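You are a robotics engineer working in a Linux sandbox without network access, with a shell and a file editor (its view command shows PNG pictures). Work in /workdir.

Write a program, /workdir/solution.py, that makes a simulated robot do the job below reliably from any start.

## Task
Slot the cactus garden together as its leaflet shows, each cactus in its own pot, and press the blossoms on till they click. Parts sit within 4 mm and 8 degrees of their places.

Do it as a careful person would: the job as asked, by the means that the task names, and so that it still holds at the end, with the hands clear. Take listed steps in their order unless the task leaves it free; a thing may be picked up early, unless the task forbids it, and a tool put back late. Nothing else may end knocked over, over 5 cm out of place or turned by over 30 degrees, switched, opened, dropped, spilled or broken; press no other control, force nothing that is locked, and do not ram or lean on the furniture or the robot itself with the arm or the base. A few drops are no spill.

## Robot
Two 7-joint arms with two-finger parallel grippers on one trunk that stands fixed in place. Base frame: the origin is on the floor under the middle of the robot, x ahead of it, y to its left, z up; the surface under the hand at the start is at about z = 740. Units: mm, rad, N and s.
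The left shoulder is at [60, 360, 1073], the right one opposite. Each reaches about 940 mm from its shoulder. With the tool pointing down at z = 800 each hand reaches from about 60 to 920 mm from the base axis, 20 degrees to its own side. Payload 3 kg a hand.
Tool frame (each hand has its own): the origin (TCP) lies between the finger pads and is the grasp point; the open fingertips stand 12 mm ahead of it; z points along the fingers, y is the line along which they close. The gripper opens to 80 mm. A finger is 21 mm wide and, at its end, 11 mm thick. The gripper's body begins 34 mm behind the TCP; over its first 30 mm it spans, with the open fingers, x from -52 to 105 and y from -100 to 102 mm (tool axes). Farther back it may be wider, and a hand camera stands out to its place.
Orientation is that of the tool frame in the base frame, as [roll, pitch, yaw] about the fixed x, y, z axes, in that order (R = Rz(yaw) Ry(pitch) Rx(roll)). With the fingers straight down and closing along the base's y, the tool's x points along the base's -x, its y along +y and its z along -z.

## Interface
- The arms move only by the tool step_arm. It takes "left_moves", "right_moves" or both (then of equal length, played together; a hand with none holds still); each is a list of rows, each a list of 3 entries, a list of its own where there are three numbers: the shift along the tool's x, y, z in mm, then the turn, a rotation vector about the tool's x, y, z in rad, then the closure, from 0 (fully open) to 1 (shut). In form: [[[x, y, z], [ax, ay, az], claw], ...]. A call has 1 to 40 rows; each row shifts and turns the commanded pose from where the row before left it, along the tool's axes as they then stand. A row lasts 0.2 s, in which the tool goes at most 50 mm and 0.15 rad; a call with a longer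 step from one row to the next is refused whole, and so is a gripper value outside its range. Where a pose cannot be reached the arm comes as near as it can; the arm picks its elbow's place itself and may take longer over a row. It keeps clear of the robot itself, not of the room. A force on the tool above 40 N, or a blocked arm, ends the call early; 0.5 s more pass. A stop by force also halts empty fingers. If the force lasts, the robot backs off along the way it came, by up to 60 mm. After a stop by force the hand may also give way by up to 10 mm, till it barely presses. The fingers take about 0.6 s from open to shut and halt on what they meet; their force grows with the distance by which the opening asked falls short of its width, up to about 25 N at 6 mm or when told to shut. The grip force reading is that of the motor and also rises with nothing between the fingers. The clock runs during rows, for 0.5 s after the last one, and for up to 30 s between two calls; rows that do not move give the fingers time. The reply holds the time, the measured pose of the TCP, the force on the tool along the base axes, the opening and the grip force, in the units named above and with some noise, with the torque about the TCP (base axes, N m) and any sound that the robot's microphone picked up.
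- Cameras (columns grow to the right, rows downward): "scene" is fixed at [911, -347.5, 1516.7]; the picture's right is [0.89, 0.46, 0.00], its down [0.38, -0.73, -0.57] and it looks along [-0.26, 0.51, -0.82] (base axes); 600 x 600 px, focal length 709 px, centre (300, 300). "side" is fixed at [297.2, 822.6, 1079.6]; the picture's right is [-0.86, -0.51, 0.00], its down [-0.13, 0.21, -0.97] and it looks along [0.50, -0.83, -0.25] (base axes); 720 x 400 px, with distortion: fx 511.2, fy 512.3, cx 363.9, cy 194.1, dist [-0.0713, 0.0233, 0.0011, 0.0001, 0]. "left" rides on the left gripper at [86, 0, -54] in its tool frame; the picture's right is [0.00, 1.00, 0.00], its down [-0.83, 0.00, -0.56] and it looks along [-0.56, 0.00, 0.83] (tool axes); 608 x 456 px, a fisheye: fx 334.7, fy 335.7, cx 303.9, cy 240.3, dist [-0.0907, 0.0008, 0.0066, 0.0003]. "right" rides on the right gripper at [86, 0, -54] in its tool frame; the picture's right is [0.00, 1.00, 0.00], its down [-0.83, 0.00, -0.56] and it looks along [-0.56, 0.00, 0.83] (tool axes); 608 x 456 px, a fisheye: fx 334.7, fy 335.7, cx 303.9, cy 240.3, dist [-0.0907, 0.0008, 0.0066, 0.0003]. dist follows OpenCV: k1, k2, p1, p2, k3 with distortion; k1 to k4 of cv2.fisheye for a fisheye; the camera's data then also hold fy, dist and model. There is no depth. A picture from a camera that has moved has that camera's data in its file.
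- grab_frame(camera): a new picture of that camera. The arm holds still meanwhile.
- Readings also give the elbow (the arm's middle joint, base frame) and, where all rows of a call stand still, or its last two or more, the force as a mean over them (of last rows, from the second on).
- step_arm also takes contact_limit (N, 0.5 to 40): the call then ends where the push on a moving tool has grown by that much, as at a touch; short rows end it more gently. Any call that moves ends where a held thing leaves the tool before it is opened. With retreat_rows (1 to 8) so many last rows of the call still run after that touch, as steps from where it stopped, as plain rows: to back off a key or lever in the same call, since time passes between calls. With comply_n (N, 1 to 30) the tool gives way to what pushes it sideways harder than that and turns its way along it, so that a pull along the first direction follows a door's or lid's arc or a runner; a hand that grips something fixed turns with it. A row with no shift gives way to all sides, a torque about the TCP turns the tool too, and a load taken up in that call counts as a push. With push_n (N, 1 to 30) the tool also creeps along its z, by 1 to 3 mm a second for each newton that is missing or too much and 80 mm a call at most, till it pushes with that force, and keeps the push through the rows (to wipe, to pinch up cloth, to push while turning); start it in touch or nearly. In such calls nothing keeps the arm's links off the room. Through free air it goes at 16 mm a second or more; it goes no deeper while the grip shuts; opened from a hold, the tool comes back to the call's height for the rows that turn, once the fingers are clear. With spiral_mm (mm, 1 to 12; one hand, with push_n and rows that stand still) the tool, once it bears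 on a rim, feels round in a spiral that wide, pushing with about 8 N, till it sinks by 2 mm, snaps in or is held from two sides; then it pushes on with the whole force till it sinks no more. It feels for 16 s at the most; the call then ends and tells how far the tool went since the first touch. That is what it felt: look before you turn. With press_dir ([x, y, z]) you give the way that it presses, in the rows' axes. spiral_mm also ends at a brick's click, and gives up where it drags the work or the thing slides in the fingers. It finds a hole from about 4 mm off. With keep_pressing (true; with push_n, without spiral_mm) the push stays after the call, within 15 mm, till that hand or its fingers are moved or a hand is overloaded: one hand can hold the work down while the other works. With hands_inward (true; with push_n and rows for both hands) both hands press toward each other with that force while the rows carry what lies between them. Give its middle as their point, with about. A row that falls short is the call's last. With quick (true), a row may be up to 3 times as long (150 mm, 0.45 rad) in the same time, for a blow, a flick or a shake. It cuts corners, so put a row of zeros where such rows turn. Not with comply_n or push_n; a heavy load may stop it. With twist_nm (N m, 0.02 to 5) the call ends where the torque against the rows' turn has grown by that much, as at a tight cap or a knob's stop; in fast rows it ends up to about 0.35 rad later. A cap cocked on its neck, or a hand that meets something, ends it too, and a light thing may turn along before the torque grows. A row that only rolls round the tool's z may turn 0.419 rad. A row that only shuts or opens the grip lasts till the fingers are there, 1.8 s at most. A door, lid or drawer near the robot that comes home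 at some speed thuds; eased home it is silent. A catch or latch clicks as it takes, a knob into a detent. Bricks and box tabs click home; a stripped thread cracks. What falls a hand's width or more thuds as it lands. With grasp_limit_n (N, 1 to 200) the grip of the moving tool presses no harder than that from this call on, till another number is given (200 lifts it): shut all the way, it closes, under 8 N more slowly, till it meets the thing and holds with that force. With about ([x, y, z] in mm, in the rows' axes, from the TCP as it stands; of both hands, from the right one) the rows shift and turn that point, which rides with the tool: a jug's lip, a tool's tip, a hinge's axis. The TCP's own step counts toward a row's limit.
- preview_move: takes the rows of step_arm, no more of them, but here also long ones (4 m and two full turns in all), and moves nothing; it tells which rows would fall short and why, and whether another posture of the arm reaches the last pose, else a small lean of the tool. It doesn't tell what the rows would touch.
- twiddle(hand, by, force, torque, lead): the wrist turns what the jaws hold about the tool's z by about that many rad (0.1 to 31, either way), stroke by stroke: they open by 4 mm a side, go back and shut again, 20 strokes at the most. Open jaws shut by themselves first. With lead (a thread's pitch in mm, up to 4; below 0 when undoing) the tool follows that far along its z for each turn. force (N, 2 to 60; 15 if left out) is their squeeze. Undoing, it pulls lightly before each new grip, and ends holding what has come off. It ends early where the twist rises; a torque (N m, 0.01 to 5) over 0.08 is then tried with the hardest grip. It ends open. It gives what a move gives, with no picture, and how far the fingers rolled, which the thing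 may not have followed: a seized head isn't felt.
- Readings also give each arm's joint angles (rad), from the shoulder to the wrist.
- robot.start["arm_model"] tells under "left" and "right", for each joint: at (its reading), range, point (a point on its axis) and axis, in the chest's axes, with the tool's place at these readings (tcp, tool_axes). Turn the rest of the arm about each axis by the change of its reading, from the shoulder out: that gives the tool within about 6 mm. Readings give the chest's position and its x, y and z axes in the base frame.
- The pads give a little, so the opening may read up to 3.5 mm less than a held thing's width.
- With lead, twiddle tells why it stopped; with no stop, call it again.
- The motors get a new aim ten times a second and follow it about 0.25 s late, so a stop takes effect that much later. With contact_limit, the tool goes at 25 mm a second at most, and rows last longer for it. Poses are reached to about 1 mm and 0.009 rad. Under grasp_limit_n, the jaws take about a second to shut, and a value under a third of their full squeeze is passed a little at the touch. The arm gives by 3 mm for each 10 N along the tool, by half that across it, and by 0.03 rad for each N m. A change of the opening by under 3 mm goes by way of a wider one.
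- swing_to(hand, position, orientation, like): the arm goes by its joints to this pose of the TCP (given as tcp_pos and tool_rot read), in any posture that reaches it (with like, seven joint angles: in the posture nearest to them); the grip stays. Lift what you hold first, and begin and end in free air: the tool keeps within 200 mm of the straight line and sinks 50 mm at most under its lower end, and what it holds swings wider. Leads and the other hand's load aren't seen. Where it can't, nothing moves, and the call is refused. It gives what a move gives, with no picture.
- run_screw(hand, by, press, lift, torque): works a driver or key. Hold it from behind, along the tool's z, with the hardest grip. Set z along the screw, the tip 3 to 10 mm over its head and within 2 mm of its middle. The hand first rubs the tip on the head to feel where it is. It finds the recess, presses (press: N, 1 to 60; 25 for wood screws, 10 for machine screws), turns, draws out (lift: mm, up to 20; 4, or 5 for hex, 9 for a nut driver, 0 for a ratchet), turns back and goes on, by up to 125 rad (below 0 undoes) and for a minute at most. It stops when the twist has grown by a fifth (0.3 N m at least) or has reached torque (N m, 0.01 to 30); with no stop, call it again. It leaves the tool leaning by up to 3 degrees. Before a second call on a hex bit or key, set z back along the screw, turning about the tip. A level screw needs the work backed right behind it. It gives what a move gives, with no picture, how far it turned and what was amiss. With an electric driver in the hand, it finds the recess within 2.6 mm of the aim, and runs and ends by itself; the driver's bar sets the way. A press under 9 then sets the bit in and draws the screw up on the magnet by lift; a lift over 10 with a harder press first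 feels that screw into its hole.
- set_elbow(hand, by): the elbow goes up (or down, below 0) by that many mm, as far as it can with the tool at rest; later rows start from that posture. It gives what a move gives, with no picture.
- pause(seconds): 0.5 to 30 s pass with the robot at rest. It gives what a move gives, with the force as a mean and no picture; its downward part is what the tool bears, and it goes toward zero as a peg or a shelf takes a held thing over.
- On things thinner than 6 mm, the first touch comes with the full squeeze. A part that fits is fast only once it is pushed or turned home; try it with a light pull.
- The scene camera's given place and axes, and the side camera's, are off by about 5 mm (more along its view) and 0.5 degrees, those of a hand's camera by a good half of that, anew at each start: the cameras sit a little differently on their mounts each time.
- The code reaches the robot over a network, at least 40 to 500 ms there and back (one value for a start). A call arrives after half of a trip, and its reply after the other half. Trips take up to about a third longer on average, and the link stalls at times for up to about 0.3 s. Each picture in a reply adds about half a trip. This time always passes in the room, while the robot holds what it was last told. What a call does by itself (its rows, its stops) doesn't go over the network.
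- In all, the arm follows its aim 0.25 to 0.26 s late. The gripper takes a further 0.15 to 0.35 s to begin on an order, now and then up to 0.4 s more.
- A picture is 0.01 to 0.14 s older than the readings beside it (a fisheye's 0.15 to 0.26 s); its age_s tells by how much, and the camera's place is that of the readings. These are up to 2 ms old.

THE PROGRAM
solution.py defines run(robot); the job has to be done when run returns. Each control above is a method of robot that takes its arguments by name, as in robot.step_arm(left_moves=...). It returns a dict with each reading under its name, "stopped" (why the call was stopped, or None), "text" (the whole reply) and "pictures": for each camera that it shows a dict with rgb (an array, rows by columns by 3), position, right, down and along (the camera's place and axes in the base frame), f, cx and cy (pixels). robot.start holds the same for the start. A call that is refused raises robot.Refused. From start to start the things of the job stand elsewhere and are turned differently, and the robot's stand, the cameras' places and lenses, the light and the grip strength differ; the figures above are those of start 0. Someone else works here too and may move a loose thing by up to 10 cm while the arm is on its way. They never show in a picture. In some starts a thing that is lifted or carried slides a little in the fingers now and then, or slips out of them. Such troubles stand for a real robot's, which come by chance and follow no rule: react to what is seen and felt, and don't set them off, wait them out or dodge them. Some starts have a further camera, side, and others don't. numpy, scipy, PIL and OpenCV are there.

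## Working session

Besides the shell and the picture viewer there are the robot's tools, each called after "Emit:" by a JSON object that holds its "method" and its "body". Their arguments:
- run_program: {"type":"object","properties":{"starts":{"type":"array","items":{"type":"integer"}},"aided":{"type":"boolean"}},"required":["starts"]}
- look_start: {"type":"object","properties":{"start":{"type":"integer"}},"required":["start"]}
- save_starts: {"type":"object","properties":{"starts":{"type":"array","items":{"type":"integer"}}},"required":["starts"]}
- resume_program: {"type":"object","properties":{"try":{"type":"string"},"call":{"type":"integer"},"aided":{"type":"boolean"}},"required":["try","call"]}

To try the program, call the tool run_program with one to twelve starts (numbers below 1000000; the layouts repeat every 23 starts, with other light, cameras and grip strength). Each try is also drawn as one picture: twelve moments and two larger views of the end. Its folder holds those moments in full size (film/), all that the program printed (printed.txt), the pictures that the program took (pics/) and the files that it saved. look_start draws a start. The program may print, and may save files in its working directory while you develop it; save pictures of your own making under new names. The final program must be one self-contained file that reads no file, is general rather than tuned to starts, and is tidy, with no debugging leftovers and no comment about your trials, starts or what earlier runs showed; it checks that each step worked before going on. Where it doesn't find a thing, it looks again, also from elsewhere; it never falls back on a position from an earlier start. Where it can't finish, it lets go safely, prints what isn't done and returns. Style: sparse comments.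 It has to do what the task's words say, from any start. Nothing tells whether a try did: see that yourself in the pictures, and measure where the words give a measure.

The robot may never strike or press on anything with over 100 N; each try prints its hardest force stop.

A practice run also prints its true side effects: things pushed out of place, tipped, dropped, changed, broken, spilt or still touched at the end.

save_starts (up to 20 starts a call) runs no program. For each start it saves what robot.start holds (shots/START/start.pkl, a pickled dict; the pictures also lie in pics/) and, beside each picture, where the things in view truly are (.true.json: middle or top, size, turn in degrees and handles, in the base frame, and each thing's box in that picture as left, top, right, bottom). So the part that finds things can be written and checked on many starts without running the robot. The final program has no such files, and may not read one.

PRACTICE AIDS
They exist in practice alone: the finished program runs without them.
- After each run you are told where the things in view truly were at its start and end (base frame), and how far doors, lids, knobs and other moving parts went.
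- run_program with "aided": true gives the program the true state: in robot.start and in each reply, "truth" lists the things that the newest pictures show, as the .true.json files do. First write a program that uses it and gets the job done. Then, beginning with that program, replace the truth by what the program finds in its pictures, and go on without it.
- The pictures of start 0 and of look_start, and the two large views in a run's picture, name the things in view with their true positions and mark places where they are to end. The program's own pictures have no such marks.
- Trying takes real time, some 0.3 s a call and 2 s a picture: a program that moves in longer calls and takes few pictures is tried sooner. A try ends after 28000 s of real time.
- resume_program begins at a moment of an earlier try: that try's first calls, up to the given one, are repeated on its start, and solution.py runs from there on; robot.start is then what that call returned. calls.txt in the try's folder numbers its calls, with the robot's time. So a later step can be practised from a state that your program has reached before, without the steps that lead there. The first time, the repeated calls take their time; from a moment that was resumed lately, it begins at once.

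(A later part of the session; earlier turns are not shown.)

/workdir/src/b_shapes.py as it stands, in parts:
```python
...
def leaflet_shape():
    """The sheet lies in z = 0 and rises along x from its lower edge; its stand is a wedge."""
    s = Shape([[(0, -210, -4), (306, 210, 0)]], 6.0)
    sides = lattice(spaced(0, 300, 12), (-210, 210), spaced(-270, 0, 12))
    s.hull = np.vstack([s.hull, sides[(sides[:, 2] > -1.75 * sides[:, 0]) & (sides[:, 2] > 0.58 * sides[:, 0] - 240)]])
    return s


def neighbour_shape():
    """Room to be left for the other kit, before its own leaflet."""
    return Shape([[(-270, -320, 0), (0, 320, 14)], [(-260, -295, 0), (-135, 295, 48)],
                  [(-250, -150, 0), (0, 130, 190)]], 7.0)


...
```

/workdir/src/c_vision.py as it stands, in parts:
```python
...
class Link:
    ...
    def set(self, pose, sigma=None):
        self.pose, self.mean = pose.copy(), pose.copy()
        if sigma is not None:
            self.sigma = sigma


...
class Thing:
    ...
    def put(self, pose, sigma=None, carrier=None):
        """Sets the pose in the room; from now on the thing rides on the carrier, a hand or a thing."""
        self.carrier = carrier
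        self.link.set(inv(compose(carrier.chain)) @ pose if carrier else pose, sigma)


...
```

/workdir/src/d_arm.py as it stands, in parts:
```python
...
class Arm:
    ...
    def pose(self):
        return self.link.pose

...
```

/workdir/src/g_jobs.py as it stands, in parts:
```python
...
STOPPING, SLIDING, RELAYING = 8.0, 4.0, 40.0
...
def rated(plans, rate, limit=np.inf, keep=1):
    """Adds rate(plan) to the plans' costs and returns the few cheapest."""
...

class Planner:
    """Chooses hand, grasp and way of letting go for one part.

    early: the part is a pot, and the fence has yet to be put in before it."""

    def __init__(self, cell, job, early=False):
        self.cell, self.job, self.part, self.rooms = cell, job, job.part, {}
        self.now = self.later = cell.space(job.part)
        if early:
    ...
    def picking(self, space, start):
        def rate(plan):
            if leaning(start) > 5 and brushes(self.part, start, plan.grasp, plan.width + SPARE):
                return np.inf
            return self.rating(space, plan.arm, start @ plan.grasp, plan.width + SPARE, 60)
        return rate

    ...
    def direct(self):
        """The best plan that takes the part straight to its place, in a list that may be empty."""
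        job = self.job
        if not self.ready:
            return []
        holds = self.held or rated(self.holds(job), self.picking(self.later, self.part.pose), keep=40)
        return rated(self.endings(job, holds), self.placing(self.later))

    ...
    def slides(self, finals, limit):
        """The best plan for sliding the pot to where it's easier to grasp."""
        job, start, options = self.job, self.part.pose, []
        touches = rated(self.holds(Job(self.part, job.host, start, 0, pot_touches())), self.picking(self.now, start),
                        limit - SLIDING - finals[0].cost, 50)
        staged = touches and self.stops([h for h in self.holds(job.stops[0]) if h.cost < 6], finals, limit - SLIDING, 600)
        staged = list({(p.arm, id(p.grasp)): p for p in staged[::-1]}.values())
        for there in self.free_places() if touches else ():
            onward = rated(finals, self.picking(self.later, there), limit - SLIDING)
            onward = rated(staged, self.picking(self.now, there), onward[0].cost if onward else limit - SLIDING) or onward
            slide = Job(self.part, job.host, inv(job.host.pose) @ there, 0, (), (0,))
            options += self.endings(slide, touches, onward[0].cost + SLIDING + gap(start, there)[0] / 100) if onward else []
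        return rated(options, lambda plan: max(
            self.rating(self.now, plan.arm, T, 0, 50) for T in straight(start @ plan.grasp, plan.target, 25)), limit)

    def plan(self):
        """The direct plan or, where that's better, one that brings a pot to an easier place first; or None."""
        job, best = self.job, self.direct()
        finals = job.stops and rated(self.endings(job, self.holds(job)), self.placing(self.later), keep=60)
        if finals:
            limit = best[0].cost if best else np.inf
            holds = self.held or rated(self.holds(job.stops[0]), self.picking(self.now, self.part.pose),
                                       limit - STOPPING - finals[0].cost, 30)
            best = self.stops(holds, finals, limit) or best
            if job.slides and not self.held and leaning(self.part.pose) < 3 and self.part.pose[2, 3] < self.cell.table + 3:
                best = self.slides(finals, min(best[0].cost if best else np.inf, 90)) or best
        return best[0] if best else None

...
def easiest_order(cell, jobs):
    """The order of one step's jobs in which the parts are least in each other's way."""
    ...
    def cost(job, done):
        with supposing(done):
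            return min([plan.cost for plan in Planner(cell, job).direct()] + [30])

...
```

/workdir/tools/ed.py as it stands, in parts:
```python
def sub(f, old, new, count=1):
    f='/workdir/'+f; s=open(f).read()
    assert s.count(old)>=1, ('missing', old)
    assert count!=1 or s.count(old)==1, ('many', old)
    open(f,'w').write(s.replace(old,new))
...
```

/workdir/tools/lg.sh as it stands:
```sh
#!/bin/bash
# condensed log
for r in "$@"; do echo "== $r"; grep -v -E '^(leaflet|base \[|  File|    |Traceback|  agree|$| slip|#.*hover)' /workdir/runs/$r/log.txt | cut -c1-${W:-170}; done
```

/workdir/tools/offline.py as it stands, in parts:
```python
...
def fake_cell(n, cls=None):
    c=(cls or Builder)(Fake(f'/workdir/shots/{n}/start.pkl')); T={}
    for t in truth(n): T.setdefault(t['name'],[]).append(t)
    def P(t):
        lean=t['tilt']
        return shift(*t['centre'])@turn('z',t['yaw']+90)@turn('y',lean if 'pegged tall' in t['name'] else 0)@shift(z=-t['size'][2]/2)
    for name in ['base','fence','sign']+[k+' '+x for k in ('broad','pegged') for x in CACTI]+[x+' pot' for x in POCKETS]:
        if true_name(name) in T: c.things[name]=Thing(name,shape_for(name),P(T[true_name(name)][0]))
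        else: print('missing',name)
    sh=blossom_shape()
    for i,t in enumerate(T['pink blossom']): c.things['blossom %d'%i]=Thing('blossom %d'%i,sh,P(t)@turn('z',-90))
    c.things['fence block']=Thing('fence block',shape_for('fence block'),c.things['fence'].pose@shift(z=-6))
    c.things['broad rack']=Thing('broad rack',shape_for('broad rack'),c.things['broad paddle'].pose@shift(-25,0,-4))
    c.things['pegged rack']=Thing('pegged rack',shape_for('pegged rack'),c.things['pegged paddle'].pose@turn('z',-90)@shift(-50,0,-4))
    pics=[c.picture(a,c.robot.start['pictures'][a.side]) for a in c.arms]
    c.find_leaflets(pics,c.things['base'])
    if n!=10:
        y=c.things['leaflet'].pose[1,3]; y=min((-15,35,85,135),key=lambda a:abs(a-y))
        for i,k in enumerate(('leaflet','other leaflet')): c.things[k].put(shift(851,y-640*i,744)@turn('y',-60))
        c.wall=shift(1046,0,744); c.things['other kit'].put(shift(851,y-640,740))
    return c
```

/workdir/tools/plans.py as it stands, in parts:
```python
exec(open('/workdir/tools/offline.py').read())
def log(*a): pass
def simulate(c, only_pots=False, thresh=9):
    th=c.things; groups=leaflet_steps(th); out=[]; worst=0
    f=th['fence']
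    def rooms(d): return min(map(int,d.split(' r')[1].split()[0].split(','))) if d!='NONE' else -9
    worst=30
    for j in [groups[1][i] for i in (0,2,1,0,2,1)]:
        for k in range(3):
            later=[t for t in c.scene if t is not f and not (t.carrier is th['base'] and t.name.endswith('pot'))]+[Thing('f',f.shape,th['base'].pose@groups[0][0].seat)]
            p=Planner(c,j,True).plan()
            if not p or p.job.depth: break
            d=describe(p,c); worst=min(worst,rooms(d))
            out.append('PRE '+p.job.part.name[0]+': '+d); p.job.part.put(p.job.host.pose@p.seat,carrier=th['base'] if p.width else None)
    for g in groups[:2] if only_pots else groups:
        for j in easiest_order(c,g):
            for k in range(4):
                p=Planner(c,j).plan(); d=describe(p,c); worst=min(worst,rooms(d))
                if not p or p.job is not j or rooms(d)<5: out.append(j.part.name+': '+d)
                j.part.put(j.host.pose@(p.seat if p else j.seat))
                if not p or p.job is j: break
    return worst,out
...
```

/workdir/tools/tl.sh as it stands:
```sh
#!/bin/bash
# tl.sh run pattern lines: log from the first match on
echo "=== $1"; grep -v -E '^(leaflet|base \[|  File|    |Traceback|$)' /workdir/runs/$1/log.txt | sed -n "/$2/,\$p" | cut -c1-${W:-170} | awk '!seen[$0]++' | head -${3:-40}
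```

```bash
cd /workdir; export OMP_NUM_THREADS=1 OPENBLAS_NUM_THREADS=1; python3 - <<'E'
exec(open('tools/ed.py').read())
sub('src/g_jobs.py','''        if finals:
            limit = best[0].cost if best else np.inf
''','''        if finals:
            if self.ready and not self.held:
                best = rated(finals, self.picking(self.later, self.part.pose), cheapest(best)) or best
            limit = cheapest(best)
''')
sub('src/g_jobs.py','min(best[0].cost if best else np.inf, 90)','cheapest(best, 90)')
sub('src/g_jobs.py','onward[0].cost if onward else limit - SLIDING) or onward','cheapest(onward, limit - SLIDING)) or onward')
sub('src/g_jobs.py','''class Planner:''','''def cheapest(plans, most=np.inf):
    return min([plan.cost for plan in plans] + [most])


class Planner:''')
sub('src/g_jobs.py','return min([plan.cost for plan in Planner(cell, job).direct()] + [30])','return cheapest(Planner(cell, job).direct(), 30)')
sub('tools/offline.py',"        for i,k in enumerate","        c.things.setdefault('other leaflet',Thing('leaflet',leaflet_shape())); c.things.setdefault('other kit',Thing('other kit',neighbour_shape()))\n        for i,k in enumerate")
sub('tools/plans.py',"for j in easiest_order(c,g):","done=set()\n        for j in 2*easiest_order(c,g):\n            if j in done: continue")
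sub('tools/plans.py',"""                j.part.put(j.host.pose@(p.seat if p else j.seat))
                if not p or p.job is j: break""","""                if p: j.part.put(j.host.pose@p.seat)
                if p and p.job is j: done.add(j)
                if not p or p.job is j: break""")
E
cat tools/dev.py | head -30; tools/build.sh exp/dbg.py exp/e6.py; (python3 tools/plans.py pots 2 14 16 12 15 17 18 19 20 21 22 5 6 7 8 9 10 11 > /tmp/pl_a.txt 2>&1 &)
```

```text
import sys, json, glob, pickle, time
sys.path.insert(0,'/workdir/tools')
import numpy as np, cv2
np.set_printoptions(precision=2, suppress=True, linewidth=200)
for f in sorted(glob.glob('/workdir/src/*.py')):
    exec(compile(open(f).read(), f, 'exec'))
from mont import mont
import cam as camtool
from truth import truth
def cam_pose(d):
    T=np.eye(4); T[:3,:4]=np.column_stack([d['right'],d['down'],d['along'],d['position']])
    u,_,v=np.linalg.svd(T[:3,:3]); T[:3,:3]=u@v
    return T
def overlay(pic, things, scene, scale=3, crop=None, gain=1.5, reach=3):
    im=np.clip(pic.data['rgb'][:,:,::-1].astype(np.float32)*gain,0,255).astype(np.uint8)
    im=cv2.resize(im,None,fx=scale,fy=scale,interpolation=cv2.INTER_CUBIC)
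    alluv=[]
    for s in sightings([pic],things,scene,reach):
        f,v=s.match(np.zeros(s.count),1.0)
        alluv.append(s.uv)
        for uv,val in zip(s.uv,v):
            c=(0,255,0) if val>0.35 else (0,255,255) if val>0.12 else (0,0,255)
            cv2.circle(im,tuple(np.rint(((uv+0.5)*scale-0.5)*16).astype(int)),16 if scale>1.5 else 8,c,-1,cv2.LINE_AA,4)
    if crop=='auto' and alluv:
        a=np.vstack(alluv); crop=(max(0,int(a[:,0].min())-15),max(0,int(a[:,1].min())-15),int(a[:,0].max())+15,int(a[:,1].max())+15)
    if crop and crop!='auto': im=im[int(crop[1]*scale):int(crop[3]*scale),int(crop[0]*scale):int(crop[2]*scale)]
    return im
exec(open('/workdir/exp/dbg.py').read())
class Fake:
    Refused=Exception
2260 solution.py
```

Emit:
{"method": "run_program", "body": {"starts": [3,4,6,8,9,11], "aided": true}}

```text
start 3: the program ran to its end; ended at 1084 s after 671 calls; force stops 0; side effects: none; picture: runs/028_start3/film.png
truly, at the start (base frame, mm): garden base middle [707.0, 73.0, 748.0], turned -93.0 degrees; picket fence middle [599.0, 111.0, 780.0], turned -91.0 degrees; yellow sign middle [635.0, 343.0, 768.0], turned -90.0 degrees; blue pot middle [809.0, -17.0, 756.0], turned -87.0 degrees; broad round cactus half middle [685.0, 343.0, 789.0], turned -90.0 degrees; pegged round cactus half middle [763.0, -108.0, 793.0], turned -2.0 degrees; orange pot middle [812.0, 173.0, 756.0], turned -90.0 degrees; broad tall cactus half middle [814.0, 343.0, 801.0], turned -90.0 degrees; pegged tall cactus half middle [760.0, -190.0, 806.0], turned -2.0 degrees; cream pot middle [808.0, 84.0, 756.0], turned -89.0 degrees; broad paddle cactus half middle [750.0, 343.0, 793.0], turned -90.0 degrees; pegged paddle cactus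 half middle [762.0, -150.0, 796.0], turned -2.0 degrees; pink blossom middle [688.0, -108.0, 769.0], turned -2.0 degrees; pink blossom middle [685.0, -187.0, 769.0], turned -2.0 degrees; pink blossom middle [650.0, -146.0, 769.0], turned -2.0 degrees; slotted block middle [725.0, 343.0, 751.0], turned -90.0 degrees
truly, at the end (base frame, mm): garden base middle [707.0, 73.0, 748.0], turned -93.0 degrees; picket fence middle [751.0, 70.0, 780.0], turned -93.0 degrees; yellow sign middle [662.0, 76.0, 762.0], turned 87.0 degrees; blue pot middle [711.0, 161.0, 766.0], turned -93.0 degrees; broad round cactus half middle [711.0, 162.0, 801.0], turned 87.0 degrees; pegged round cactus half middle [710.0, 162.0, 805.0], turned -3.0 degrees; orange pot middle [706.0, 72.0, 766.0], turned -93.0 degrees; broad tall cactus half middle [706.0, 72.0, 813.0], turned 87.0 degrees; pegged tall cactus half middle [706.0, 72.0, 818.0], turned 177.0 degrees; cream pot middle [702.0, -16.0, 766.0], turned -93.0 degrees; broad paddle cactus half middle [702.0, -15.0, 805.0], turned -93.0 degrees; pegged paddle cactus half middle [703.0, -16.0, 808.0], turned -3.0 degrees; pink blossom middle [710.0, 162.0, 853.0], turned -142.0 degrees; pink blossom middle [703.0, -16.0, 859.0], turned -63.0 degrees; pink blossom middle [706.0, 72.0, 879.0], turned 51.0 degrees; steel roller middle [655.0, -360.0, 761.0], turned -90.0 degrees
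Trying again: the cream pot won't go in
Trying again: the cream pot won't go in
Trying again: the sign is not to be seen in its place
The cactus garden is complete.
calls 671 rss 402 cpu 166

start 4: the program ran to its end; ended at 1167 s after 589 calls; force stops 0; side effects: none; picture: runs/028_start4/film.png
truly, at the start (base frame, mm): garden base middle [701.0, -23.0, 748.0], turned -89.0 degrees; picket fence middle [592.0, -18.0, 780.0], turned -92.0 degrees; yellow sign middle [627.0, 222.0, 768.0], turned -105.0 degrees; blue pot middle [802.0, -90.0, 756.0], turned -88.0 degrees; broad round cactus half middle [674.0, 209.0, 789.0], turned -105.0 degrees; pegged round cactus half middle [746.0, -219.0, 793.0], turned -9.0 degrees; orange pot middle [805.0, 86.0, 756.0], turned -80.0 degrees; broad tall cactus half middle [800.0, 174.0, 801.0], turned -105.0 degrees; pegged tall cactus half middle [733.0, -299.0, 806.0], turned -9.0 degrees; cream pot middle [797.0, -4.0, 756.0], turned -88.0 degrees; broad paddle cactus half middle [737.0, 192.0, 793.0], turned -105.0 degrees; pegged paddle cactus half middle [739.0, -260.0, 796.0], turned -9.0 degrees; pink blossom middle [671.0, -209.0, 769.0], turned -9.0 degrees; pink blossom middle [659.0, -288.0, 769.0], turned -9.0 degrees; pink blossom middle [629.0, -243.0, 769.0], turned -9.0 degrees; slotted block middle [690.0, -252.0, 753.0], turned -99.0 degrees
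truly, at the end (base frame, mm): garden base middle [701.0, -23.0, 748.0], turned -89.0 degrees; picket fence middle [745.0, -23.0, 780.0], turned -89.0 degrees; yellow sign middle [657.0, -25.0, 762.0], turned -89.0 degrees; blue pot middle [700.0, 64.0, 766.0], turned -89.0 degrees; broad round cactus half middle [700.0, 63.0, 801.0], turned -89.0 degrees; pegged round cactus half middle [701.0, 64.0, 805.0], turned -179.0 degrees; orange pot middle [702.0, -24.0, 766.0], turned 91.0 degrees; broad tall cactus half middle [702.0, -25.0, 813.0], turned 91.0 degrees; pegged tall cactus half middle [702.0, -24.0, 818.0], turned 1.0 degrees; cream pot middle [703.0, -112.0, 766.0], turned -89.0 degrees; broad paddle cactus half middle [703.0, -112.0, 805.0], turned 91.0 degrees; pegged paddle cactus half middle [703.0, -112.0, 808.0], turned -179.0 degrees; pink blossom middle [701.0, 64.0, 853.0], turned 4.0 degrees; pink blossom middle [702.0, -24.0, 879.0], turned -108.0 degrees; pink blossom middle [703.0, -112.0, 859.0], turned -62.0 degrees; steel roller middle [655.0, -460.0, 761.0], turned -90.0 degrees
Trying again: the broad tall has slipped out of the hand
The cactus garden is complete.
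calls 589 rss 430 cpu 172

start 6: the program ran to its end; ended at 1244 s after 676 calls; force stops 0; side effects: cg sign on the floor; picture: runs/028_start6/film.png
truly, at the start (base frame, mm): garden base middle [705.0, 134.0, 748.0], turned -89.0 degrees; picket fence middle [599.0, 159.0, 780.0], turned -83.0 degrees; yellow sign middle [591.0, 397.0, 768.0], turned -91.0 degrees; blue pot middle [809.0, 38.0, 756.0], turned -88.0 degrees; broad round cactus half middle [641.0, 396.0, 789.0], turned -91.0 degrees; pegged round cactus half middle [731.0, -56.0, 793.0], turned 2.0 degrees; orange pot middle [808.0, 274.0, 756.0], turned -88.0 degrees; broad tall cactus half middle [771.0, 394.0, 801.0], turned -91.0 degrees; pegged tall cactus half middle [734.0, -137.0, 806.0], turned 2.0 degrees; cream pot middle [801.0, 109.0, 756.0], turned -88.0 degrees; broad paddle cactus half middle [706.0, 395.0, 793.0], turned -91.0 degrees; pegged paddle cactus half middle [733.0, -98.0, 796.0], turned 2.0 degrees; pink blossom middle [656.0, -61.0, 769.0], turned 2.0 degrees; pink blossom middle [659.0, -141.0, 769.0], turned 2.0 degrees; pink blossom middle [621.0, -102.0, 769.0], turned 2.0 degrees; black roller middle [665.0, -244.0, 761.0], turned -90.0 degrees
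truly, at the end (base frame, mm): garden base middle [705.0, 134.0, 748.0], turned -90.0 degrees; picket fence middle [749.0, 135.0, 780.0], turned -90.0 degrees; yellow sign middle [582.0, 18.0, 16.0], turned 119.0 degrees; blue pot middle [705.0, 222.0, 766.0], turned 90.0 degrees; broad round cactus half middle [704.0, 222.0, 801.0], turned 90.0 degrees; pegged round cactus half middle [704.0, 222.0, 805.0], turned -180.0 degrees; orange pot middle [705.0, 135.0, 766.0], turned -89.0 degrees; broad tall cactus half middle [705.0, 135.0, 813.0], turned 90.0 degrees; pegged tall cactus half middle [705.0, 135.0, 818.0], turned -179.0 degrees; cream pot middle [706.0, 46.0, 766.0], turned 90.0 degrees; broad paddle cactus half middle [706.0, 45.0, 805.0], turned 91.0 degrees; pegged paddle cactus half middle [707.0, 46.0, 808.0], turned -179.0 degrees; pink blossom middle [704.0, 222.0, 853.0], turned 62.0 degrees; pink blossom middle [705.0, 135.0, 879.0], turned 2.0 degrees; pink blossom middle [707.0, 45.0, 859.0], turned -119.0 degrees; steel roller middle [655.0, -310.0, 761.0], turned -90.0 degrees
Trying again: the right hand was stopped on its way: stopped (left hand): the held thing left the tool; the commanded pose is now the measured one
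Trying again: the orange pot has slipped out of the hand
Trying again: the fingers met something at the sign
Trying again: no way to the place of the sign
Trying again: no way to the place of the sign
Trying again: no way to the place of the sign
Trying again: no way to the place of the sign
Trying again: no way to the place of the sign
Trying again: no way to the place of the sign
Trying again: no way to the place of the sign
Trying again: no way to the place of the sign
Trying again: no way to the place of the sign
Can't go on: no way to the place of the sign
Not done: sign
calls 676 rss 466 cpu 393

start 8: the program ran to its end; ended at 1095 s after 614 calls; force stops 0; side effects: none; picture: runs/028_start8/film.png
truly, at the start (base frame, mm): garden base middle [716.0, -6.0, 748.0], turned -89.0 degrees; picket fence middle [609.0, -26.0, 780.0], turned -96.0 degrees; yellow sign middle [623.0, 220.0, 768.0], turned -86.0 degrees; blue pot middle [812.0, -103.0, 756.0], turned -90.0 degrees; broad round cactus half middle [672.0, 223.0, 789.0], turned -86.0 degrees; pegged round cactus half middle [759.0, -190.0, 793.0], turned -2.0 degrees; orange pot middle [812.0, 73.0, 756.0], turned -90.0 degrees; broad tall cactus half middle [802.0, 232.0, 801.0], turned -86.0 degrees; pegged tall cactus half middle [757.0, -271.0, 806.0], turned -2.0 degrees; cream pot middle [812.0, -15.0, 756.0], turned -90.0 degrees; broad paddle cactus half middle [737.0, 228.0, 793.0], turned -86.0 degrees; pegged paddle cactus half middle [758.0, -232.0, 796.0], turned -2.0 degrees; pink blossom middle [684.0, -190.0, 769.0], turned -2.0 degrees; pink blossom middle [682.0, -270.0, 769.0], turned -2.0 degrees; pink blossom middle [646.0, -229.0, 769.0], turned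 -2.0 degrees; slotted block middle [713.0, 226.0, 751.0], turned -86.0 degrees
truly, at the end (base frame, mm): garden base middle [716.0, -7.0, 748.0], turned -89.0 degrees; picket fence middle [760.0, -7.0, 780.0], turned -89.0 degrees; yellow sign middle [672.0, -8.0, 762.0], turned 91.0 degrees; blue pot middle [714.0, 81.0, 766.0], turned -89.0 degrees; broad round cactus half middle [714.0, 81.0, 801.0], turned -89.0 degrees; pegged round cactus half middle [714.0, 81.0, 805.0], turned -179.0 degrees; orange pot middle [715.0, -6.0, 766.0], turned -89.0 degrees; broad tall cactus half middle [715.0, -6.0, 813.0], turned -89.0 degrees; pegged tall cactus half middle [715.0, -6.0, 818.0], turned 1.0 degrees; cream pot middle [717.0, -96.0, 766.0], turned 91.0 degrees; broad paddle cactus half middle [717.0, -96.0, 805.0], turned 92.0 degrees; pegged paddle cactus half middle [717.0, -96.0, 808.0], turned -179.0 degrees; pink blossom middle [714.0, 81.0, 853.0], turned 61.0 degrees; pink blossom middle [715.0, -6.0, 879.0], turned -57.0 degrees; pink blossom middle [717.0, -96.0, 859.0], turned 2.0 degrees; steel roller middle [655.0, -460.0, 761.0], turned -90.0 degrees
Trying again: the blossom 1 has slipped out of the hand
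Trying again: the fingers met something at the blossom 1
The cactus garden is complete.
calls 614 rss 433 cpu 187

start 9: the program ran to its end; ended at 210 s after 146 calls; force stops 0; side effects: none; picture: runs/028_start9/film.png
truly, at the start (base frame, mm): garden base middle [703.0, -31.0, 748.0], turned -89.0 degrees; picket fence middle [590.0, 30.0, 780.0], turned -88.0 degrees; yellow sign middle [606.0, 221.0, 768.0], turned -92.0 degrees; blue pot middle [805.0, -110.0, 756.0], turned -87.0 degrees; broad round cactus half middle [656.0, 219.0, 789.0], turned -92.0 degrees; pegged round cactus half middle [774.0, -199.0, 793.0], turned 1.0 degrees; orange pot middle [801.0, 58.0, 756.0], turned -98.0 degrees; broad tall cactus half middle [786.0, 214.0, 801.0], turned -92.0 degrees; pegged tall cactus half middle [776.0, -281.0, 806.0], turned 1.0 degrees; cream pot middle [797.0, -29.0, 756.0], turned -91.0 degrees; broad paddle cactus half middle [721.0, 216.0, 793.0], turned -92.0 degrees; pegged paddle cactus half middle [775.0, -241.0, 796.0], turned 1.0 degrees; pink blossom middle [699.0, -202.0, 769.0], turned 1.0 degrees; pink blossom middle [701.0, -282.0, 769.0], turned 1.0 degrees; pink blossom middle [663.0, -243.0, 769.0], turned 1.0 degrees; fence block middle [590.0, 30.0, 748.0], turned -88.0 degrees
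truly, at the end (base frame, mm): garden base middle [703.0, -31.0, 748.0], turned -89.0 degrees; picket fence middle [590.0, 30.0, 780.0], turned -88.0 degrees; yellow sign middle [606.0, 221.0, 768.0], turned -92.0 degrees; blue pot middle [805.0, -111.0, 756.0], turned -87.0 degrees; broad round cactus half middle [656.0, 219.0, 789.0], turned -92.0 degrees; pegged round cactus half middle [774.0, -199.0, 793.0], turned 1.0 degrees; orange pot middle [801.0, 58.0, 756.0], turned -98.0 degrees; broad tall cactus half middle [786.0, 214.0, 801.0], turned -92.0 degrees; pegged tall cactus half middle [776.0, -281.0, 806.0], turned 1.0 degrees; cream pot middle [797.0, -29.0, 756.0], turned -91.0 degrees; broad paddle cactus half middle [721.0, 216.0, 793.0], turned -92.0 degrees; pegged paddle cactus half middle [775.0, -241.0, 796.0], turned 1.0 degrees; pink blossom middle [699.0, -202.0, 769.0], turned 1.0 degrees; pink blossom middle [701.0, -282.0, 769.0], turned 1.0 degrees; pink blossom middle [663.0, -243.0, 769.0], turned 1.0 degrees; steel roller middle [655.0, -460.0, 761.0], turned -90.0 degrees
Trying again: no way to the place of the blue pot
Trying again: no way to the place of the blue pot
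Trying again: no way to the place of the blue pot
Trying again: no way to the place of the blue pot
Trying again: no way to the place of the blue pot
Trying again: no way to the place of the blue pot
Trying again: no way to the place of the blue pot
Trying again: no way to the place of the blue pot
Trying again: no way to the place of the blue pot
Trying again: no way to the place of the blue pot
Can't go on: no way to the place of the blue pot
Not done: fence, blue pot, orange pot, cream pot, broad round, broad tall, broad paddle, pegged round, pegged tall, pegged paddle, blossom 0, blossom 1, blossom 2, sign
calls 146 rss 406 cpu 77

start 11: the program ran to its end; ended at 1211 s after 651 calls; force stops 0; side effects: none; picture: runs/028_start11/film.png
truly, at the start (base frame, mm): garden base middle [704.0, -21.0, 748.0], turned -88.0 degrees; picket fence middle [594.0, -25.0, 780.0], turned -92.0 degrees; yellow sign middle [594.0, 213.0, 768.0], turned -88.0 degrees; blue pot middle [799.0, -230.0, 756.0], turned -180.0 degrees; broad round cactus half middle [644.0, 215.0, 789.0], turned -88.0 degrees; pegged round cactus half middle [720.0, -215.0, 793.0], turned -6.0 degrees; orange pot middle [852.0, 252.0, 756.0], turned 54.0 degrees; broad tall cactus half middle [774.0, 219.0, 801.0], turned -88.0 degrees; pegged tall cactus half middle [712.0, -296.0, 806.0], turned -6.0 degrees; cream pot middle [809.0, 2.0, 756.0], turned -93.0 degrees; broad paddle cactus half middle [709.0, 217.0, 793.0], turned -88.0 degrees; pegged paddle cactus half middle [716.0, -257.0, 796.0], turned -6.0 degrees; pink blossom middle [646.0, -208.0, 769.0], turned -6.0 degrees; pink blossom middle [637.0, -288.0, 769.0], turned -6.0 degrees; pink blossom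 middle [605.0, -244.0, 769.0], turned -6.0 degrees; black roller middle [665.0, -394.0, 761.0], turned -90.0 degrees
truly, at the end (base frame, mm): garden base middle [705.0, -19.0, 748.0], turned -88.0 degrees; picket fence middle [749.0, -17.0, 780.0], turned -88.0 degrees; yellow sign middle [626.0, -25.0, 751.0], turned 80.0 degrees; blue pot middle [701.0, 69.0, 766.0], turned -88.0 degrees; broad round cactus half middle [701.0, 70.0, 801.0], turned -88.0 degrees; pegged round cactus half middle [701.0, 69.0, 805.0], turned -179.0 degrees; orange pot middle [705.0, -19.0, 766.0], turned 92.0 degrees; broad tall cactus half middle [704.0, -19.0, 813.0], turned -88.0 degrees; pegged tall cactus half middle [704.0, -19.0, 818.0], turned 2.0 degrees; cream pot middle [708.0, -107.0, 766.0], turned 92.0 degrees; broad paddle cactus half middle [708.0, -106.0, 805.0], turned -88.0 degrees; pegged paddle cactus half middle [708.0, -107.0, 808.0], turned -178.0 degrees; pink blossom middle [701.0, 69.0, 853.0], turned -59.0 degrees; pink blossom middle [704.0, -19.0, 879.0], turned 1.0 degrees; pink blossom middle [708.0, -107.0, 859.0], turned 0.0 degrees; steel roller middle [655.0, -460.0, 761.0], turned -90.0 degrees
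Trying again: the fingers missed the top of the orange pot
Trying again: missed the sign
Not done: sign
calls 651 rss 398 cpu 203
```

```bash
cd /workdir; cat /tmp/pl_a.txt | cut -c1-900; W=200 tools/lg.sh 028_start9 | head -40
```

```text
2 58s W -9 PRE b: r w0 t24 y41 e0/0 r12,14 s31,29 c39 SLIDE [-9 34] | PRE b: r w67 t0 y29 e0/0 r4,11 s15,35 c33 @[-36  68]/0 | PRE c: l w0 t24 y-118 e0/0 r15,15 s25,26 c17 SLIDE [-18 -30] | PRE c: r w53 t8 y180 e0/0 r10,11 s24,50 c11 @[-36 -68]/0 | orange pot: NONE | orange pot: NONE
14 82s W 4 PRE b: r w51 t7 y-167 e0/0 r4,10 s15,23 c28 @[-36  68]/89 | PRE c: l w53 t8 y163 e0/0 r8,10 s18,33 c20 @[-36 -82]/-15
16 90s W 4 PRE b: r w67 t15 y-157 e0/0 r5,8 s23,36 c37 @[-36  68]/-15 | PRE c: l w53 t15 y180 e0/0 r9,9 s19,29 c13 @[-36 -68]/0 | PRE o: l w0 t15 y-41 e0/0 r12,17 s27,26 c13 SLIDE [ -5 -19] | orange pot: l w53 t0 y0 e0/0 r4,8 s17,47 c8
12 50s W 4 PRE c: l w53 t15 y150 e0/0 r9,7 s17,17 c30 @[-36 -68]/-29 | blue pot: r w53 t8 y0 e0/0 r4,13 s28,14 c12 | cream pot: l w53 t13 y0 e13/5 r9,4 s31,37 c16
15 60s W 2 PRE b: r w67 t8 y-162 e0/0 r4,12 s23,25 c23 @[-36  68]/-15 | PRE c: r w0 t25 y119 e0/0 r17,17 s28,40 c22 SLIDE [-17 -52] | PRE c: r w53 t8 y-177 e0/0 r10,11 s22,47 c17 @[-36 -68]/0 | PRE o: l w0 t15 y29 e0/0 r10,12 s22,28 c27 SLIDE [-18  -9] | orange pot: l w53 t0 y3 e0/0 r2,8 s5,33 c21
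17 60s W -9 PRE b: l w0 t25 y42 e0/0 r17,17 s27,42 c27 SLIDE [-21  77] | PRE o: l w0 t25 y87 e0/0 r14,6 s29,26 c27 SLIDE [ 18 -30] | PRE o: l w60 t8 y180 e0/0 r7,11 s21,49 c15 @[-36   0]/-15 | blue pot: NONE | blue pot: NONE
18 45s W -9 PRE b: r w0 t24 y-135 e0/0 r14,12 s24,26 c32 SLIDE [  1 -55] | PRE c: r w0 t24 y90 e0/0 r17,17 s26,38 c18 SLIDE [-17 -31] | PRE c: r w53 t8 y179 e0/0 r10,11 s19,48 c12 @[-36 -68]/0 | PRE o: l w65 t8 y141 e0/0 r9,4 s18,24 c21 @[-36  14]/-15 | cream pot: r w53 t8 y-1 e0/0 r4,7 s55,51 c12 | blue pot: NONE | blue pot: NONE
19 47s W 4 PRE b: r w48 t8 y170 e0/0 r10,4 s25,26 c29 @[-36  68]/89 | PRE c: l w53 t15 y178 e0/0 r9,9 s21,31 c20 @[-36 -68]/0 | PRE o: l w0 t24 y139 e0/0 r13,12 s29,24 c18 SLIDE [  3 -80]
20 59s W -9 PRE b: r w0 t15 y-13 e0/0 r18,16 s26,26 c20 SLIDE [  5 -19] | PRE c: r w53 t15 y180 e0/0 r9,9 s21,40 c13 @[-36 -68]/0 | orange pot: NONE | orange pot: NONE
21 43s W 4 PRE b: l w56 t22 y155 e0/0 r4,12 s14,26 c32 @[-36  68]/-29 | PRE c: l w53 t8 y178 e0/0 r10,11 s18,43 c12 @[-36 -82]/0
22 35s W 4 PRE b: r w0 t21 y-1 e0/0 r13,17 s23,25 c12 SLIDE [ 18 -52] | PRE c: r w53 t21 y-154 e0/0 r8,9 s22,29 c14 @[-36 -82]/29 | PRE o: l w0 t21 y-175 e0/0 r10,12 s26,29 c25 SLIDE [-11  33] | PRE o: l w65 t8 y-26 e0/0 r5,9 s20,41 c18 @[-36  14]/0 | blue pot: r w53 t8 y-4 e0/0 r8,4 s24,22 c5
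5 38s W 5 PRE b: l w67 t37 y112 e0/0 r6,6 s25,52 c26 @[-36  82]/-29 | PRE c: l w53 t15 y-165 e0/0 r9,9 s17,27 c14 @[-36 -68]/15 | orange pot: l w60 t15 y0 e0/0 r5,8 s7,53 c24 @[-36   0]/-15
6 29s W 4 PRE b: l w67 t29 y-29 e0/0 r4,12 s19,38 c24 @[-36  68]/15 | orange pot: l w53 t8 y-179 e0/0 r4,7 s16,52 c10
7 37s W 4 PRE b: r w0 t24 y-135 e0/0 r14,12 s24,26 c17 SLIDE [ -1 -55] | PRE c: r w53 t21 y-164 e0/0 r8,8 s21,29 c25 @[-36 -68]/15 | PRE o: l w0 t38 y-175 e0/0 r4,14 s29,27 c27 SLIDE [10 17] | blue pot: r w53 t4 y0 e4/2 r9,4 s16,22 c11
8 46s W 4 PRE b: r w65 t8 y8 e0/0 r4,10 s23,43 c23 @[-36  68]/-15 | PRE c: r w0 t24 y119 e0/0 r17,17 s29,40 c24 SLIDE [-15 -53] | PRE c: r w53 t8 y-179 e0/0 r10,11 s23,48 c18 @[-36 -68]/0 | blue pot: l w53 t0 y1 e0/0 r12,4 s51,47 c4
9 36s W 5 PRE b: r w67 t37 y-44 e0/0 r7,13 s33,25 c24 @[-36  68]/0 | PRE c: r w53 t15 y0 e0/0 r6,13 s25,47 c17 @[-36 -68]/0 | orange pot: l w56 t0 y23 e0/0 r8,14 s8,46 c26 @[-36   0]/15
10 21s W 5 
11 36s W 3 PRE b: r w51 t8 y-133 e0/0 r3,4 s13,21 c28 @[-36  82]/-29 | PRE c: r w0 t25 y102 e0/0 r17,17 s26,41 c22 SLIDE [  -4 -120] | PRE o: l w67 t8 y-163 e0/0 r3,5 s21,47 c23 @[-36 -14]/-15 | cream pot: r w53 t4 y2 e4/2 r8,4 s12,50 c17
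== 028_start9
find pegged paddle [0.4] [ 775.05 -241.25  743.87]
#30 surveyed t=50 cpu=29
blue pot r w67 t37 y-44 e0/0 r7,12 s33,25 c24 @[-36  68]/0 
 pick [ 0.39 -0.41 -0.03 -0.16 -0.25 -0.08] [0.61, 0.72]
 width 66.7 67.46 [-1.1 -0.6 -0.2]
 in hand 66.7 [-0.33  0.12 -0.46 -0.03  0.   -0.1 ] [0.5  0.5  0.49 0.16 0.15]
blue pot r w67 t37 y-44 e0/0 r30,13 s37,25 c10 @[-36  68]/0 HELD
refused it found no way there; nothing moved right [665.34  36.55 880.  ] [ 805.57 -110.79  880.09] [343. 359. 371. 357. 348. 291.] [-20.  54.  -8.  66. -30.  77. -58.]
refused it found no way there; nothing moved right [665.34  36.55 900.  ] [ 805.57 -110.79  880.09] [343. 359. 371. 356. 344. 287.] [-21.  52.  -5.  66. -32.  79. -58.]
refused it found no way there; nothing moved right [665.34  36.55 980.  ] [ 805.57 -110.79  880.09] [343. 360. 373. 347. 331. 282.] [-19.  47.  -9.  64. -29.  84. -63.]
refused it found no way there; nothing moved right [665.34  36.55 860.  ] [ 805.57 -110.79  880.09] [343. 359. 370. 361. 353. 296.] [-21.  56.  -5.  66. -32.  76. -56.]
refused it found no way there; nothing moved right [665.34  36.55 900.  ] [ 805.57 -110.79  880.09] [343. 359. 371. 356. 344. 287.] [-21.  52.  -5.  66. -32.  79. -58.]
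refused it found no way there; nothing moved right [665.34  36.55 980.  ] [ 805.57 -110.79  880.09] [343. 360. 373. 347. 331. 282.] [-19.  47.  -9.  64. -29.  84. -63.]
TROUBLE no way to the place of the blue pot
#50 trouble t=103 cpu=40
blue pot r w67 t37 y-44 e0/0 r30,12 s39,22 c12 @[-36  82]/0 HELD
refused it found no way there; nothing moved right [665.18  50.55 860.  ] [ 805.57 -110.79  880.09] [343. 356. 365. 354. 343. 284.] [-22.  57.  -6.  63. -31.  76. -58.]
refused it found no way there; nothing moved right [665.18  50.55 900.  ] [ 805.57 -110.79  880.09] [343. 356. 366. 348. 333. 275.] [-22.  54.  -6.  64. -31.  79. -60.]
refused it found no way there; nothing moved right [665.18  50.55 980.  ] [ 805.57 -110.79  880.09] [343. 358. 368. 342. 321. 270.] [-23.  49.  -4.  61. -32.  86. -63.]
refused it found no way there; nothing moved right [665.18  50.55 860.  ] [ 805.57 -110.79  880.09] [343. 356. 365. 354. 343. 284.] [-22.  57.  -6.  63. -31.  76. -58.]
refused it found no way there; nothing moved right [665.18  50.55 900.  ] [ 805.57 -110.79  880.09] [343. 356. 366. 348. 333. 275.] [-22.  54.  -6.  64. -31.  79. -60.]
refused it found no way there; nothing moved right [665.18  50.55 980.  ] [ 805.57 -110.79  880.09] [343. 358. 368. 342. 321. 270.] [-23.  49.  -4.  61. -32.  86. -63.]
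TROUBLE no way to the place of the blue pot
#59 trouble t=111 cpu=43
blue pot r w67 t37 y-44 e0/0 r30,13 s39,25 c20 @[-36  68]/0 HELD
refused it found no way there; nothing moved right [665.34  36.55 860.  ] [ 805.57 -110.79  880.09] [343. 359. 370. 361. 353. 295.] [-21.  56.  -5.  66. -32.  76. -56.]
refused it found no way there; nothing moved right [665.34  36.55 900.  ] [ 805.57 -110.79  880.09] [343. 359. 371. 355. 344. 286.] [-21.  52.  -5.  66. -32.  79. -58.]
refused it found no way there; nothing moved right [665.34  36.55 980.  ] [ 805.57 -110.79  880.09] [343. 360. 373. 347. 330. 281.] [-19.  47.  -9.  64. -29.  84. -63.]
refused it found no way there; nothing moved right [665.34  36.55 860.  ] [ 805.57 -110.79  880.09] [343. 359. 370. 361. 353. 295.] [-21.  56.  -5.  66. -32.  76. -56.]
refused it found no way there; nothing moved right [665.34  36.55 900.  ] [ 805.57 -110.79  880.09] [343. 359. 371. 355. 344. 286.] [-21.  52.  -5.  66. -32.  79. -58.]
refused it found no way there; nothing moved right [665.34  36.55 980.  ] [ 805.57 -110.79  880.09] [343. 360. 373. 347. 330. 281.] [-19.  47.  -9.  64. -29.  84. -63.]
TROUBLE no way to the place of the blue pot
#68 trouble t=119 cpu=46
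blue pot r w67 t37 y-44 e0/0 r30,12 s39,22 c22 @[-36  82]/0 HELD
refused it found no way there; nothing moved right [665.18  50.55 860.  ] [ 805.57 -110.79  880.09] [343. 356. 365. 354. 343. 284.] [-22.  57.  -6.  63. -31.  76. -58.]
refused it found no way there; nothing moved right [665.18  50.55 900.  ] [ 805.57 -110.79  880.09] [343. 356. 366. 348. 333. 275.] [-22.  54.  -6.  64. -31.  79. -60.]
refused it found no way there; nothing moved right [665.18  50.55 980.  ] [ 805.57 -110.79  880.09] [343. 358. 368. 342. 321. 270.] [-23.  49.  -4.  61. -32.  86. -63.]
refused it found no way there; nothing moved right [665.18  50.55 860.  ] [ 805.57 -110.79  880.09] [343. 356. 365. 354. 343. 284.] [-22.  57.  -6.  63. -31.  76. -58.]
refused it found no way there; nothing moved right [665.18  50.55 900.  ] [ 805.57 -110.79  880.09] [343. 356. 366. 348. 333. 275.] [-22.  54.  -6.  64. -31.  79. -60.]
```

```bash
cd /workdir; W=220 tools/tl.sh 028_start6 '^sign' 60; W=220 tools/tl.sh 028_start11 '^sign' 60; W=220 tools/tl.sh 028_start3 '^sign' 40
```

```text
=== 028_start6
sign l w66 t52 y-179 e0/0 r5,4 s41,24 c10 
  agree [0.46]
  agree [0.49]
  wide sign [0.3  0.31] [ 0.91 -6.82  3.17  0.06 -0.54  1.06]
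 pick [-0.64 -6.65  2.58 -0.04 -1.99 -0.34] [0.33, 0.35]
 short by [-0.41  0.62  9.83] 
TROUBLE the fingers met something at the sign
#565 trouble t=934 cpu=154
sign l w66 t50 y-179 e0/2 r6,4 s8,26 c16 
  wide sign [0.26 0.33] [-2.97  1.44 -3.91  0.42  4.56 -0.23]
  agree [0.43]
 pick [ 1.72  0.34 -4.42  0.5   4.17 -0.88] [0.09, 0.44]
 width 64.9 66 [-0.1 -0.6 -0.8]
sign l w65 t50 y-179 e0/2 r30,4 s8,26 c7 HELD
refused it found no way there; nothing moved left [ 587.52  404.9  1040.  ] [587.52 404.9  831.13] [453. 505. 549. 580. 593. 589.] [  -9.   -3.   -6.  153.  -36.  -25. -158.]
refused it found no way there; nothing moved left [408.18 389.46 920.  ] [587.52 404.9  831.13] [453. 513. 557. 566. 561. 522.] [-18. -22.  17. 170. 160.  23.  22.]
refused it found no way there; nothing moved left [ 408.18  389.46 1020.  ] [587.52 404.9  831.13] [453. 513. 559. 553. 557. 565.] [  4. -37.  -1. 165. 149.  -1.  32.]
TROUBLE no way to the place of the sign
#590 trouble t=965 cpu=179
sign l w65 t50 y-179 e0/4 r30,5 s8,26 c14 HELD
refused it found no way there; nothing moved left [ 587.52  404.9  1040.  ] [587.52 404.9  831.13] [454. 505. 549. 580. 593. 589.] [  -9.   -3.   -6.  153.  -36.  -25. -158.]
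refused it found no way there; nothing moved left [408.18 389.46 920.  ] [587.52 404.9  831.13] [454. 513. 557. 566. 561. 522.] [-18. -22.  17. 170. 160.  23.  22.]
refused it found no way there; nothing moved left [ 408.18  389.46 1020.  ] [587.52 404.9  831.13] [454. 513. 559. 554. 557. 565.] [  4. -37.  -1. 165. 149.  -1.  32.]
#599 trouble t=991 cpu=202
sign l w65 t50 y-179 e0/2 r30,4 s8,26 c22 HELD
#608 trouble t=1017 cpu=225
sign l w65 t50 y-179 e0/4 r30,5 s8,26 c30 HELD
#617 trouble t=1044 cpu=249
sign l w65 t50 y-179 e0/2 r30,4 s8,26 c38 HELD
#626 trouble t=1071 cpu=271
sign l w65 t50 y-179 e0/4 r30,5 s8,26 c46 HELD
#635 trouble t=1096 cpu=294
sign l w65 t50 y-179 e0/2 r30,4 s8,26 c54 HELD
#644 trouble t=1123 cpu=318
sign l w65 t50 y-179 e0/4 r30,5 s8,26 c62 HELD
#653 trouble t=1150 cpu=345
sign l w65 t50 y-179 e0/0 r30,2 s8,26 c69 HELD
#662 trouble t=1180 cpu=369
sign l w65 t50 y-179 e0/4 r30,5 s8,26 c77 HELD
=== 028_start11
sign l w66 t52 y-177 e0/0 r5,4 s35,22 c10 
  agree [0.48]
  agree [0.45]
 pick [ 0.79  0.44 -0.09  0.28 -0.23  0.29] [0.47, 0.42]
 width 65.0 66 [ 0.2 -0.1  0.1]
sign l w66 t52 y-177 e0/0 r30,4 s37,22 c4 HELD
  agree [0.45 0.44]
 slip [-1.37 -0.2  -0.43  0.1   2.38  0.51] off [ 1.11  1.39 34.33  0.42 -2.48 -0.39] True
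  agree [0.47 0.43]
 slip [-0.85  0.04 -0.74 -0.15  0.91 -0.09] off [-0.53 -0.14 15.57 -0.54  1.37 -0.01] True
#570 hover sign t=1062 cpu=186
 insert [0. 0.] 9.88 True 
 insert [0.6 0. ] 5.58 True 
 insert [-0.6 -0. ] 6.48 True 
 insert [1.2 0. ] 5.98 True 
 insert [-1.2 -0. ] 9.48 True 
 insert [0.3 0. ] 9.78 True 
 insert [-0.3 -0. ] 9.18 True 
 insert [0.9 0. ] 8.88 True 
 insert [-0.9 -0. ] -0.12 True 
  wide sign [0.36 0.36] [-4.81 -2.4   8.93 -3.67  0.81  0.39]
 placed [-4.95 -2.34  8.93 -3.68  0.63  0.35]
sign l w66 t51 y-177 e0/4 r7,5 s20,23 c9 
  wide sign [0.17 0.39] [ 2.5   2.68 -7.84  2.51  1.28 -2.47]
  agree [0.54]
  agree [0.35]
 pick [ 2.6   3.09 -8.57  3.12  2.17  0.09] [0.52, 0.33]
 width 64.9 66 [ 0.4 -0.1  0. ]
sign l w65 t52 y-177 e0/4 r20,5 s57,22 c7 HELD
  agree [0.46 0.4 ]
 slip [ 0.92 -0.06  0.27 -0.17 -1.42  0.2 ] off [-0.58  0.41 35.52  0.26  1.46 -0.03] True
  wide sign [0.34 0.24 0.29 0.33 0.36] [-20.03  -0.09   6.61   0.06  -4.3    0.28]
  agree [0.49 0.37]
 slip [-19.48  -0.18   6.5   -0.1   -5.85   0.5 ] off [-6.67 -0.89 -4.9   0.44  4.49  0.57] True
  agree [0.29 0.36]
 slip [-21.64  -0.11   4.04   0.55  -5.19   0.31] off [-5.77  0.14 12.73  0.15 -0.68 -0.27] True
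  agree [0.32 0.41]
 slip [-19.76  -0.19   6.74   0.22  -6.5    0.62] off [ 2.74  0.59 13.15  0.07  1.23 -0.69] True
#618 hover sign t=1139 cpu=191
 insert [0. 0.] -3.59 False 
  wide sign [0.21 0.27] [-3.9   0.61 -0.34 -2.02 -6.29  0.22]
 placed [-3.74  0.64 -0.32 -2.01 -6.22  0.07]
sign l w66 t48 y-177 e0/4 r1,1 s19,25 c84 
  wide sign [0.12 0.16] [-1.9  -0.08 -2.04 -2.86 -1.67 -1.88]
  agree [0.22]
refused it found no way there; nothing moved left [ 650.84  -18.52 1000.  ] [ 601.67 -106.15 1000.3 ] [ 68. 111. 143. 167. 193. 207.] [ 46.  21. -14. 111. -95.  21. -57.]
 pick [-1.17 -0.21 -2.15 -2.79 -0.08  0.06] [0.17, 0.33]
 width 0.0 66 [-0.7  0.4  2.7]
TROUBLE missed the sign
#644 trouble t=1190 cpu=197
sign NONE 
#649 sign done t=1198 cpu=197
#649 sign done t=1198 cpu=198
#649 sign done t=1198 cpu=199
#649 sign done t=1198 cpu=200
#649 sign done t=1198 cpu=201
#649 sign done t=1198 cpu=202
#649 sign done t=1198 cpu=203
=== 028_start3
sign l w66 t52 y176 e0/0 r5,4 s24,28 c10 
  agree [0.45]
  agree [0.5]
 pick [ 0.18  0.37 -0.47  0.05  0.46  0.03] [0.43, 0.48]
 width 64.9 66 [ 0.1 -0.7 -0.5]
sign l w65 t52 y176 e0/0 r30,4 s26,28 c3 HELD
  agree [0.44 0.47]
 slip [ 0.15  0.02 -0.48  0.27  0.51 -0.12] off [ 0.85 -0.39 35.63  0.02  0.62  0.47] True
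  agree [0.39 0.48]
 slip [-0.17 -0.01 -0.26  0.27 -0.12 -0.1 ] off [-0.46  0.18 14.63  0.03 -0.56 -0.06] True
#646 hover sign t=1042 cpu=161
 insert [0. 0.] -0.18 True 
  wide sign [0.19 0.19] [ 4.84 -0.43  3.13 -3.35  1.46 -0.38]
  agree [0.24]
TROUBLE the sign is not to be seen in its place
#652 trouble t=1050 cpu=162
  look for sign None [0.68] [661.24  74.82 746.11] 2
sign [-0.3 -1.3 -0.4] -0.1
#664 sign done t=1069 cpu=162
 inspect fence 0.49 [ 0.6  -0.05 -0.26 -0.1   0.63 -0.11]
 inspect blue pot 0.42 [ 0.07  0.42  0.28 -0.24  0.01  0.37]
 inspect orange pot 0.63 [   0.25   -0.71    0.32   -0.89    0.11 -179.89]
 inspect cream pot 0.71 [  0.44  -0.64   0.14   1.7   -0.6  179.96]
 inspect broad round 0.55 [ -0.94   0.01  -0.28   1.04   0.05 179.65]
 inspect broad tall 0.52 [ 0.4  -0.15 -0.55  0.01  0.21 -0.29]
 inspect broad paddle 0.55 [-0.42 -0.18 -0.38  0.43  0.44 -0.38]
 inspect pegged round 0.36 [ 0.03  0.02  0.01 -0.03  0.12 -0.19]
 inspect pegged tall 0.44 [ -0.22  -0.1    0.22   0.41  -0.42 179.96]
 inspect pegged paddle 0.39 [   0.4     0.57   -0.08   -0.14   -0.02 -179.97]
 inspect blossom 0 0.42 [ -0.38   0.47  -0.11  -2.27  -2.55 166.96]
 inspect blossom 1 0.41 [-0.15 -0.01 -0.33 -0.04  0.06 57.33]
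 inspect blossom 2 0.46 [   0.49   -0.16   -0.1    -1.93    0.15 -179.85]
 inspect sign 0.58 [ -0.4   -0.48   0.05   3.14  -0.64 179.85]
```

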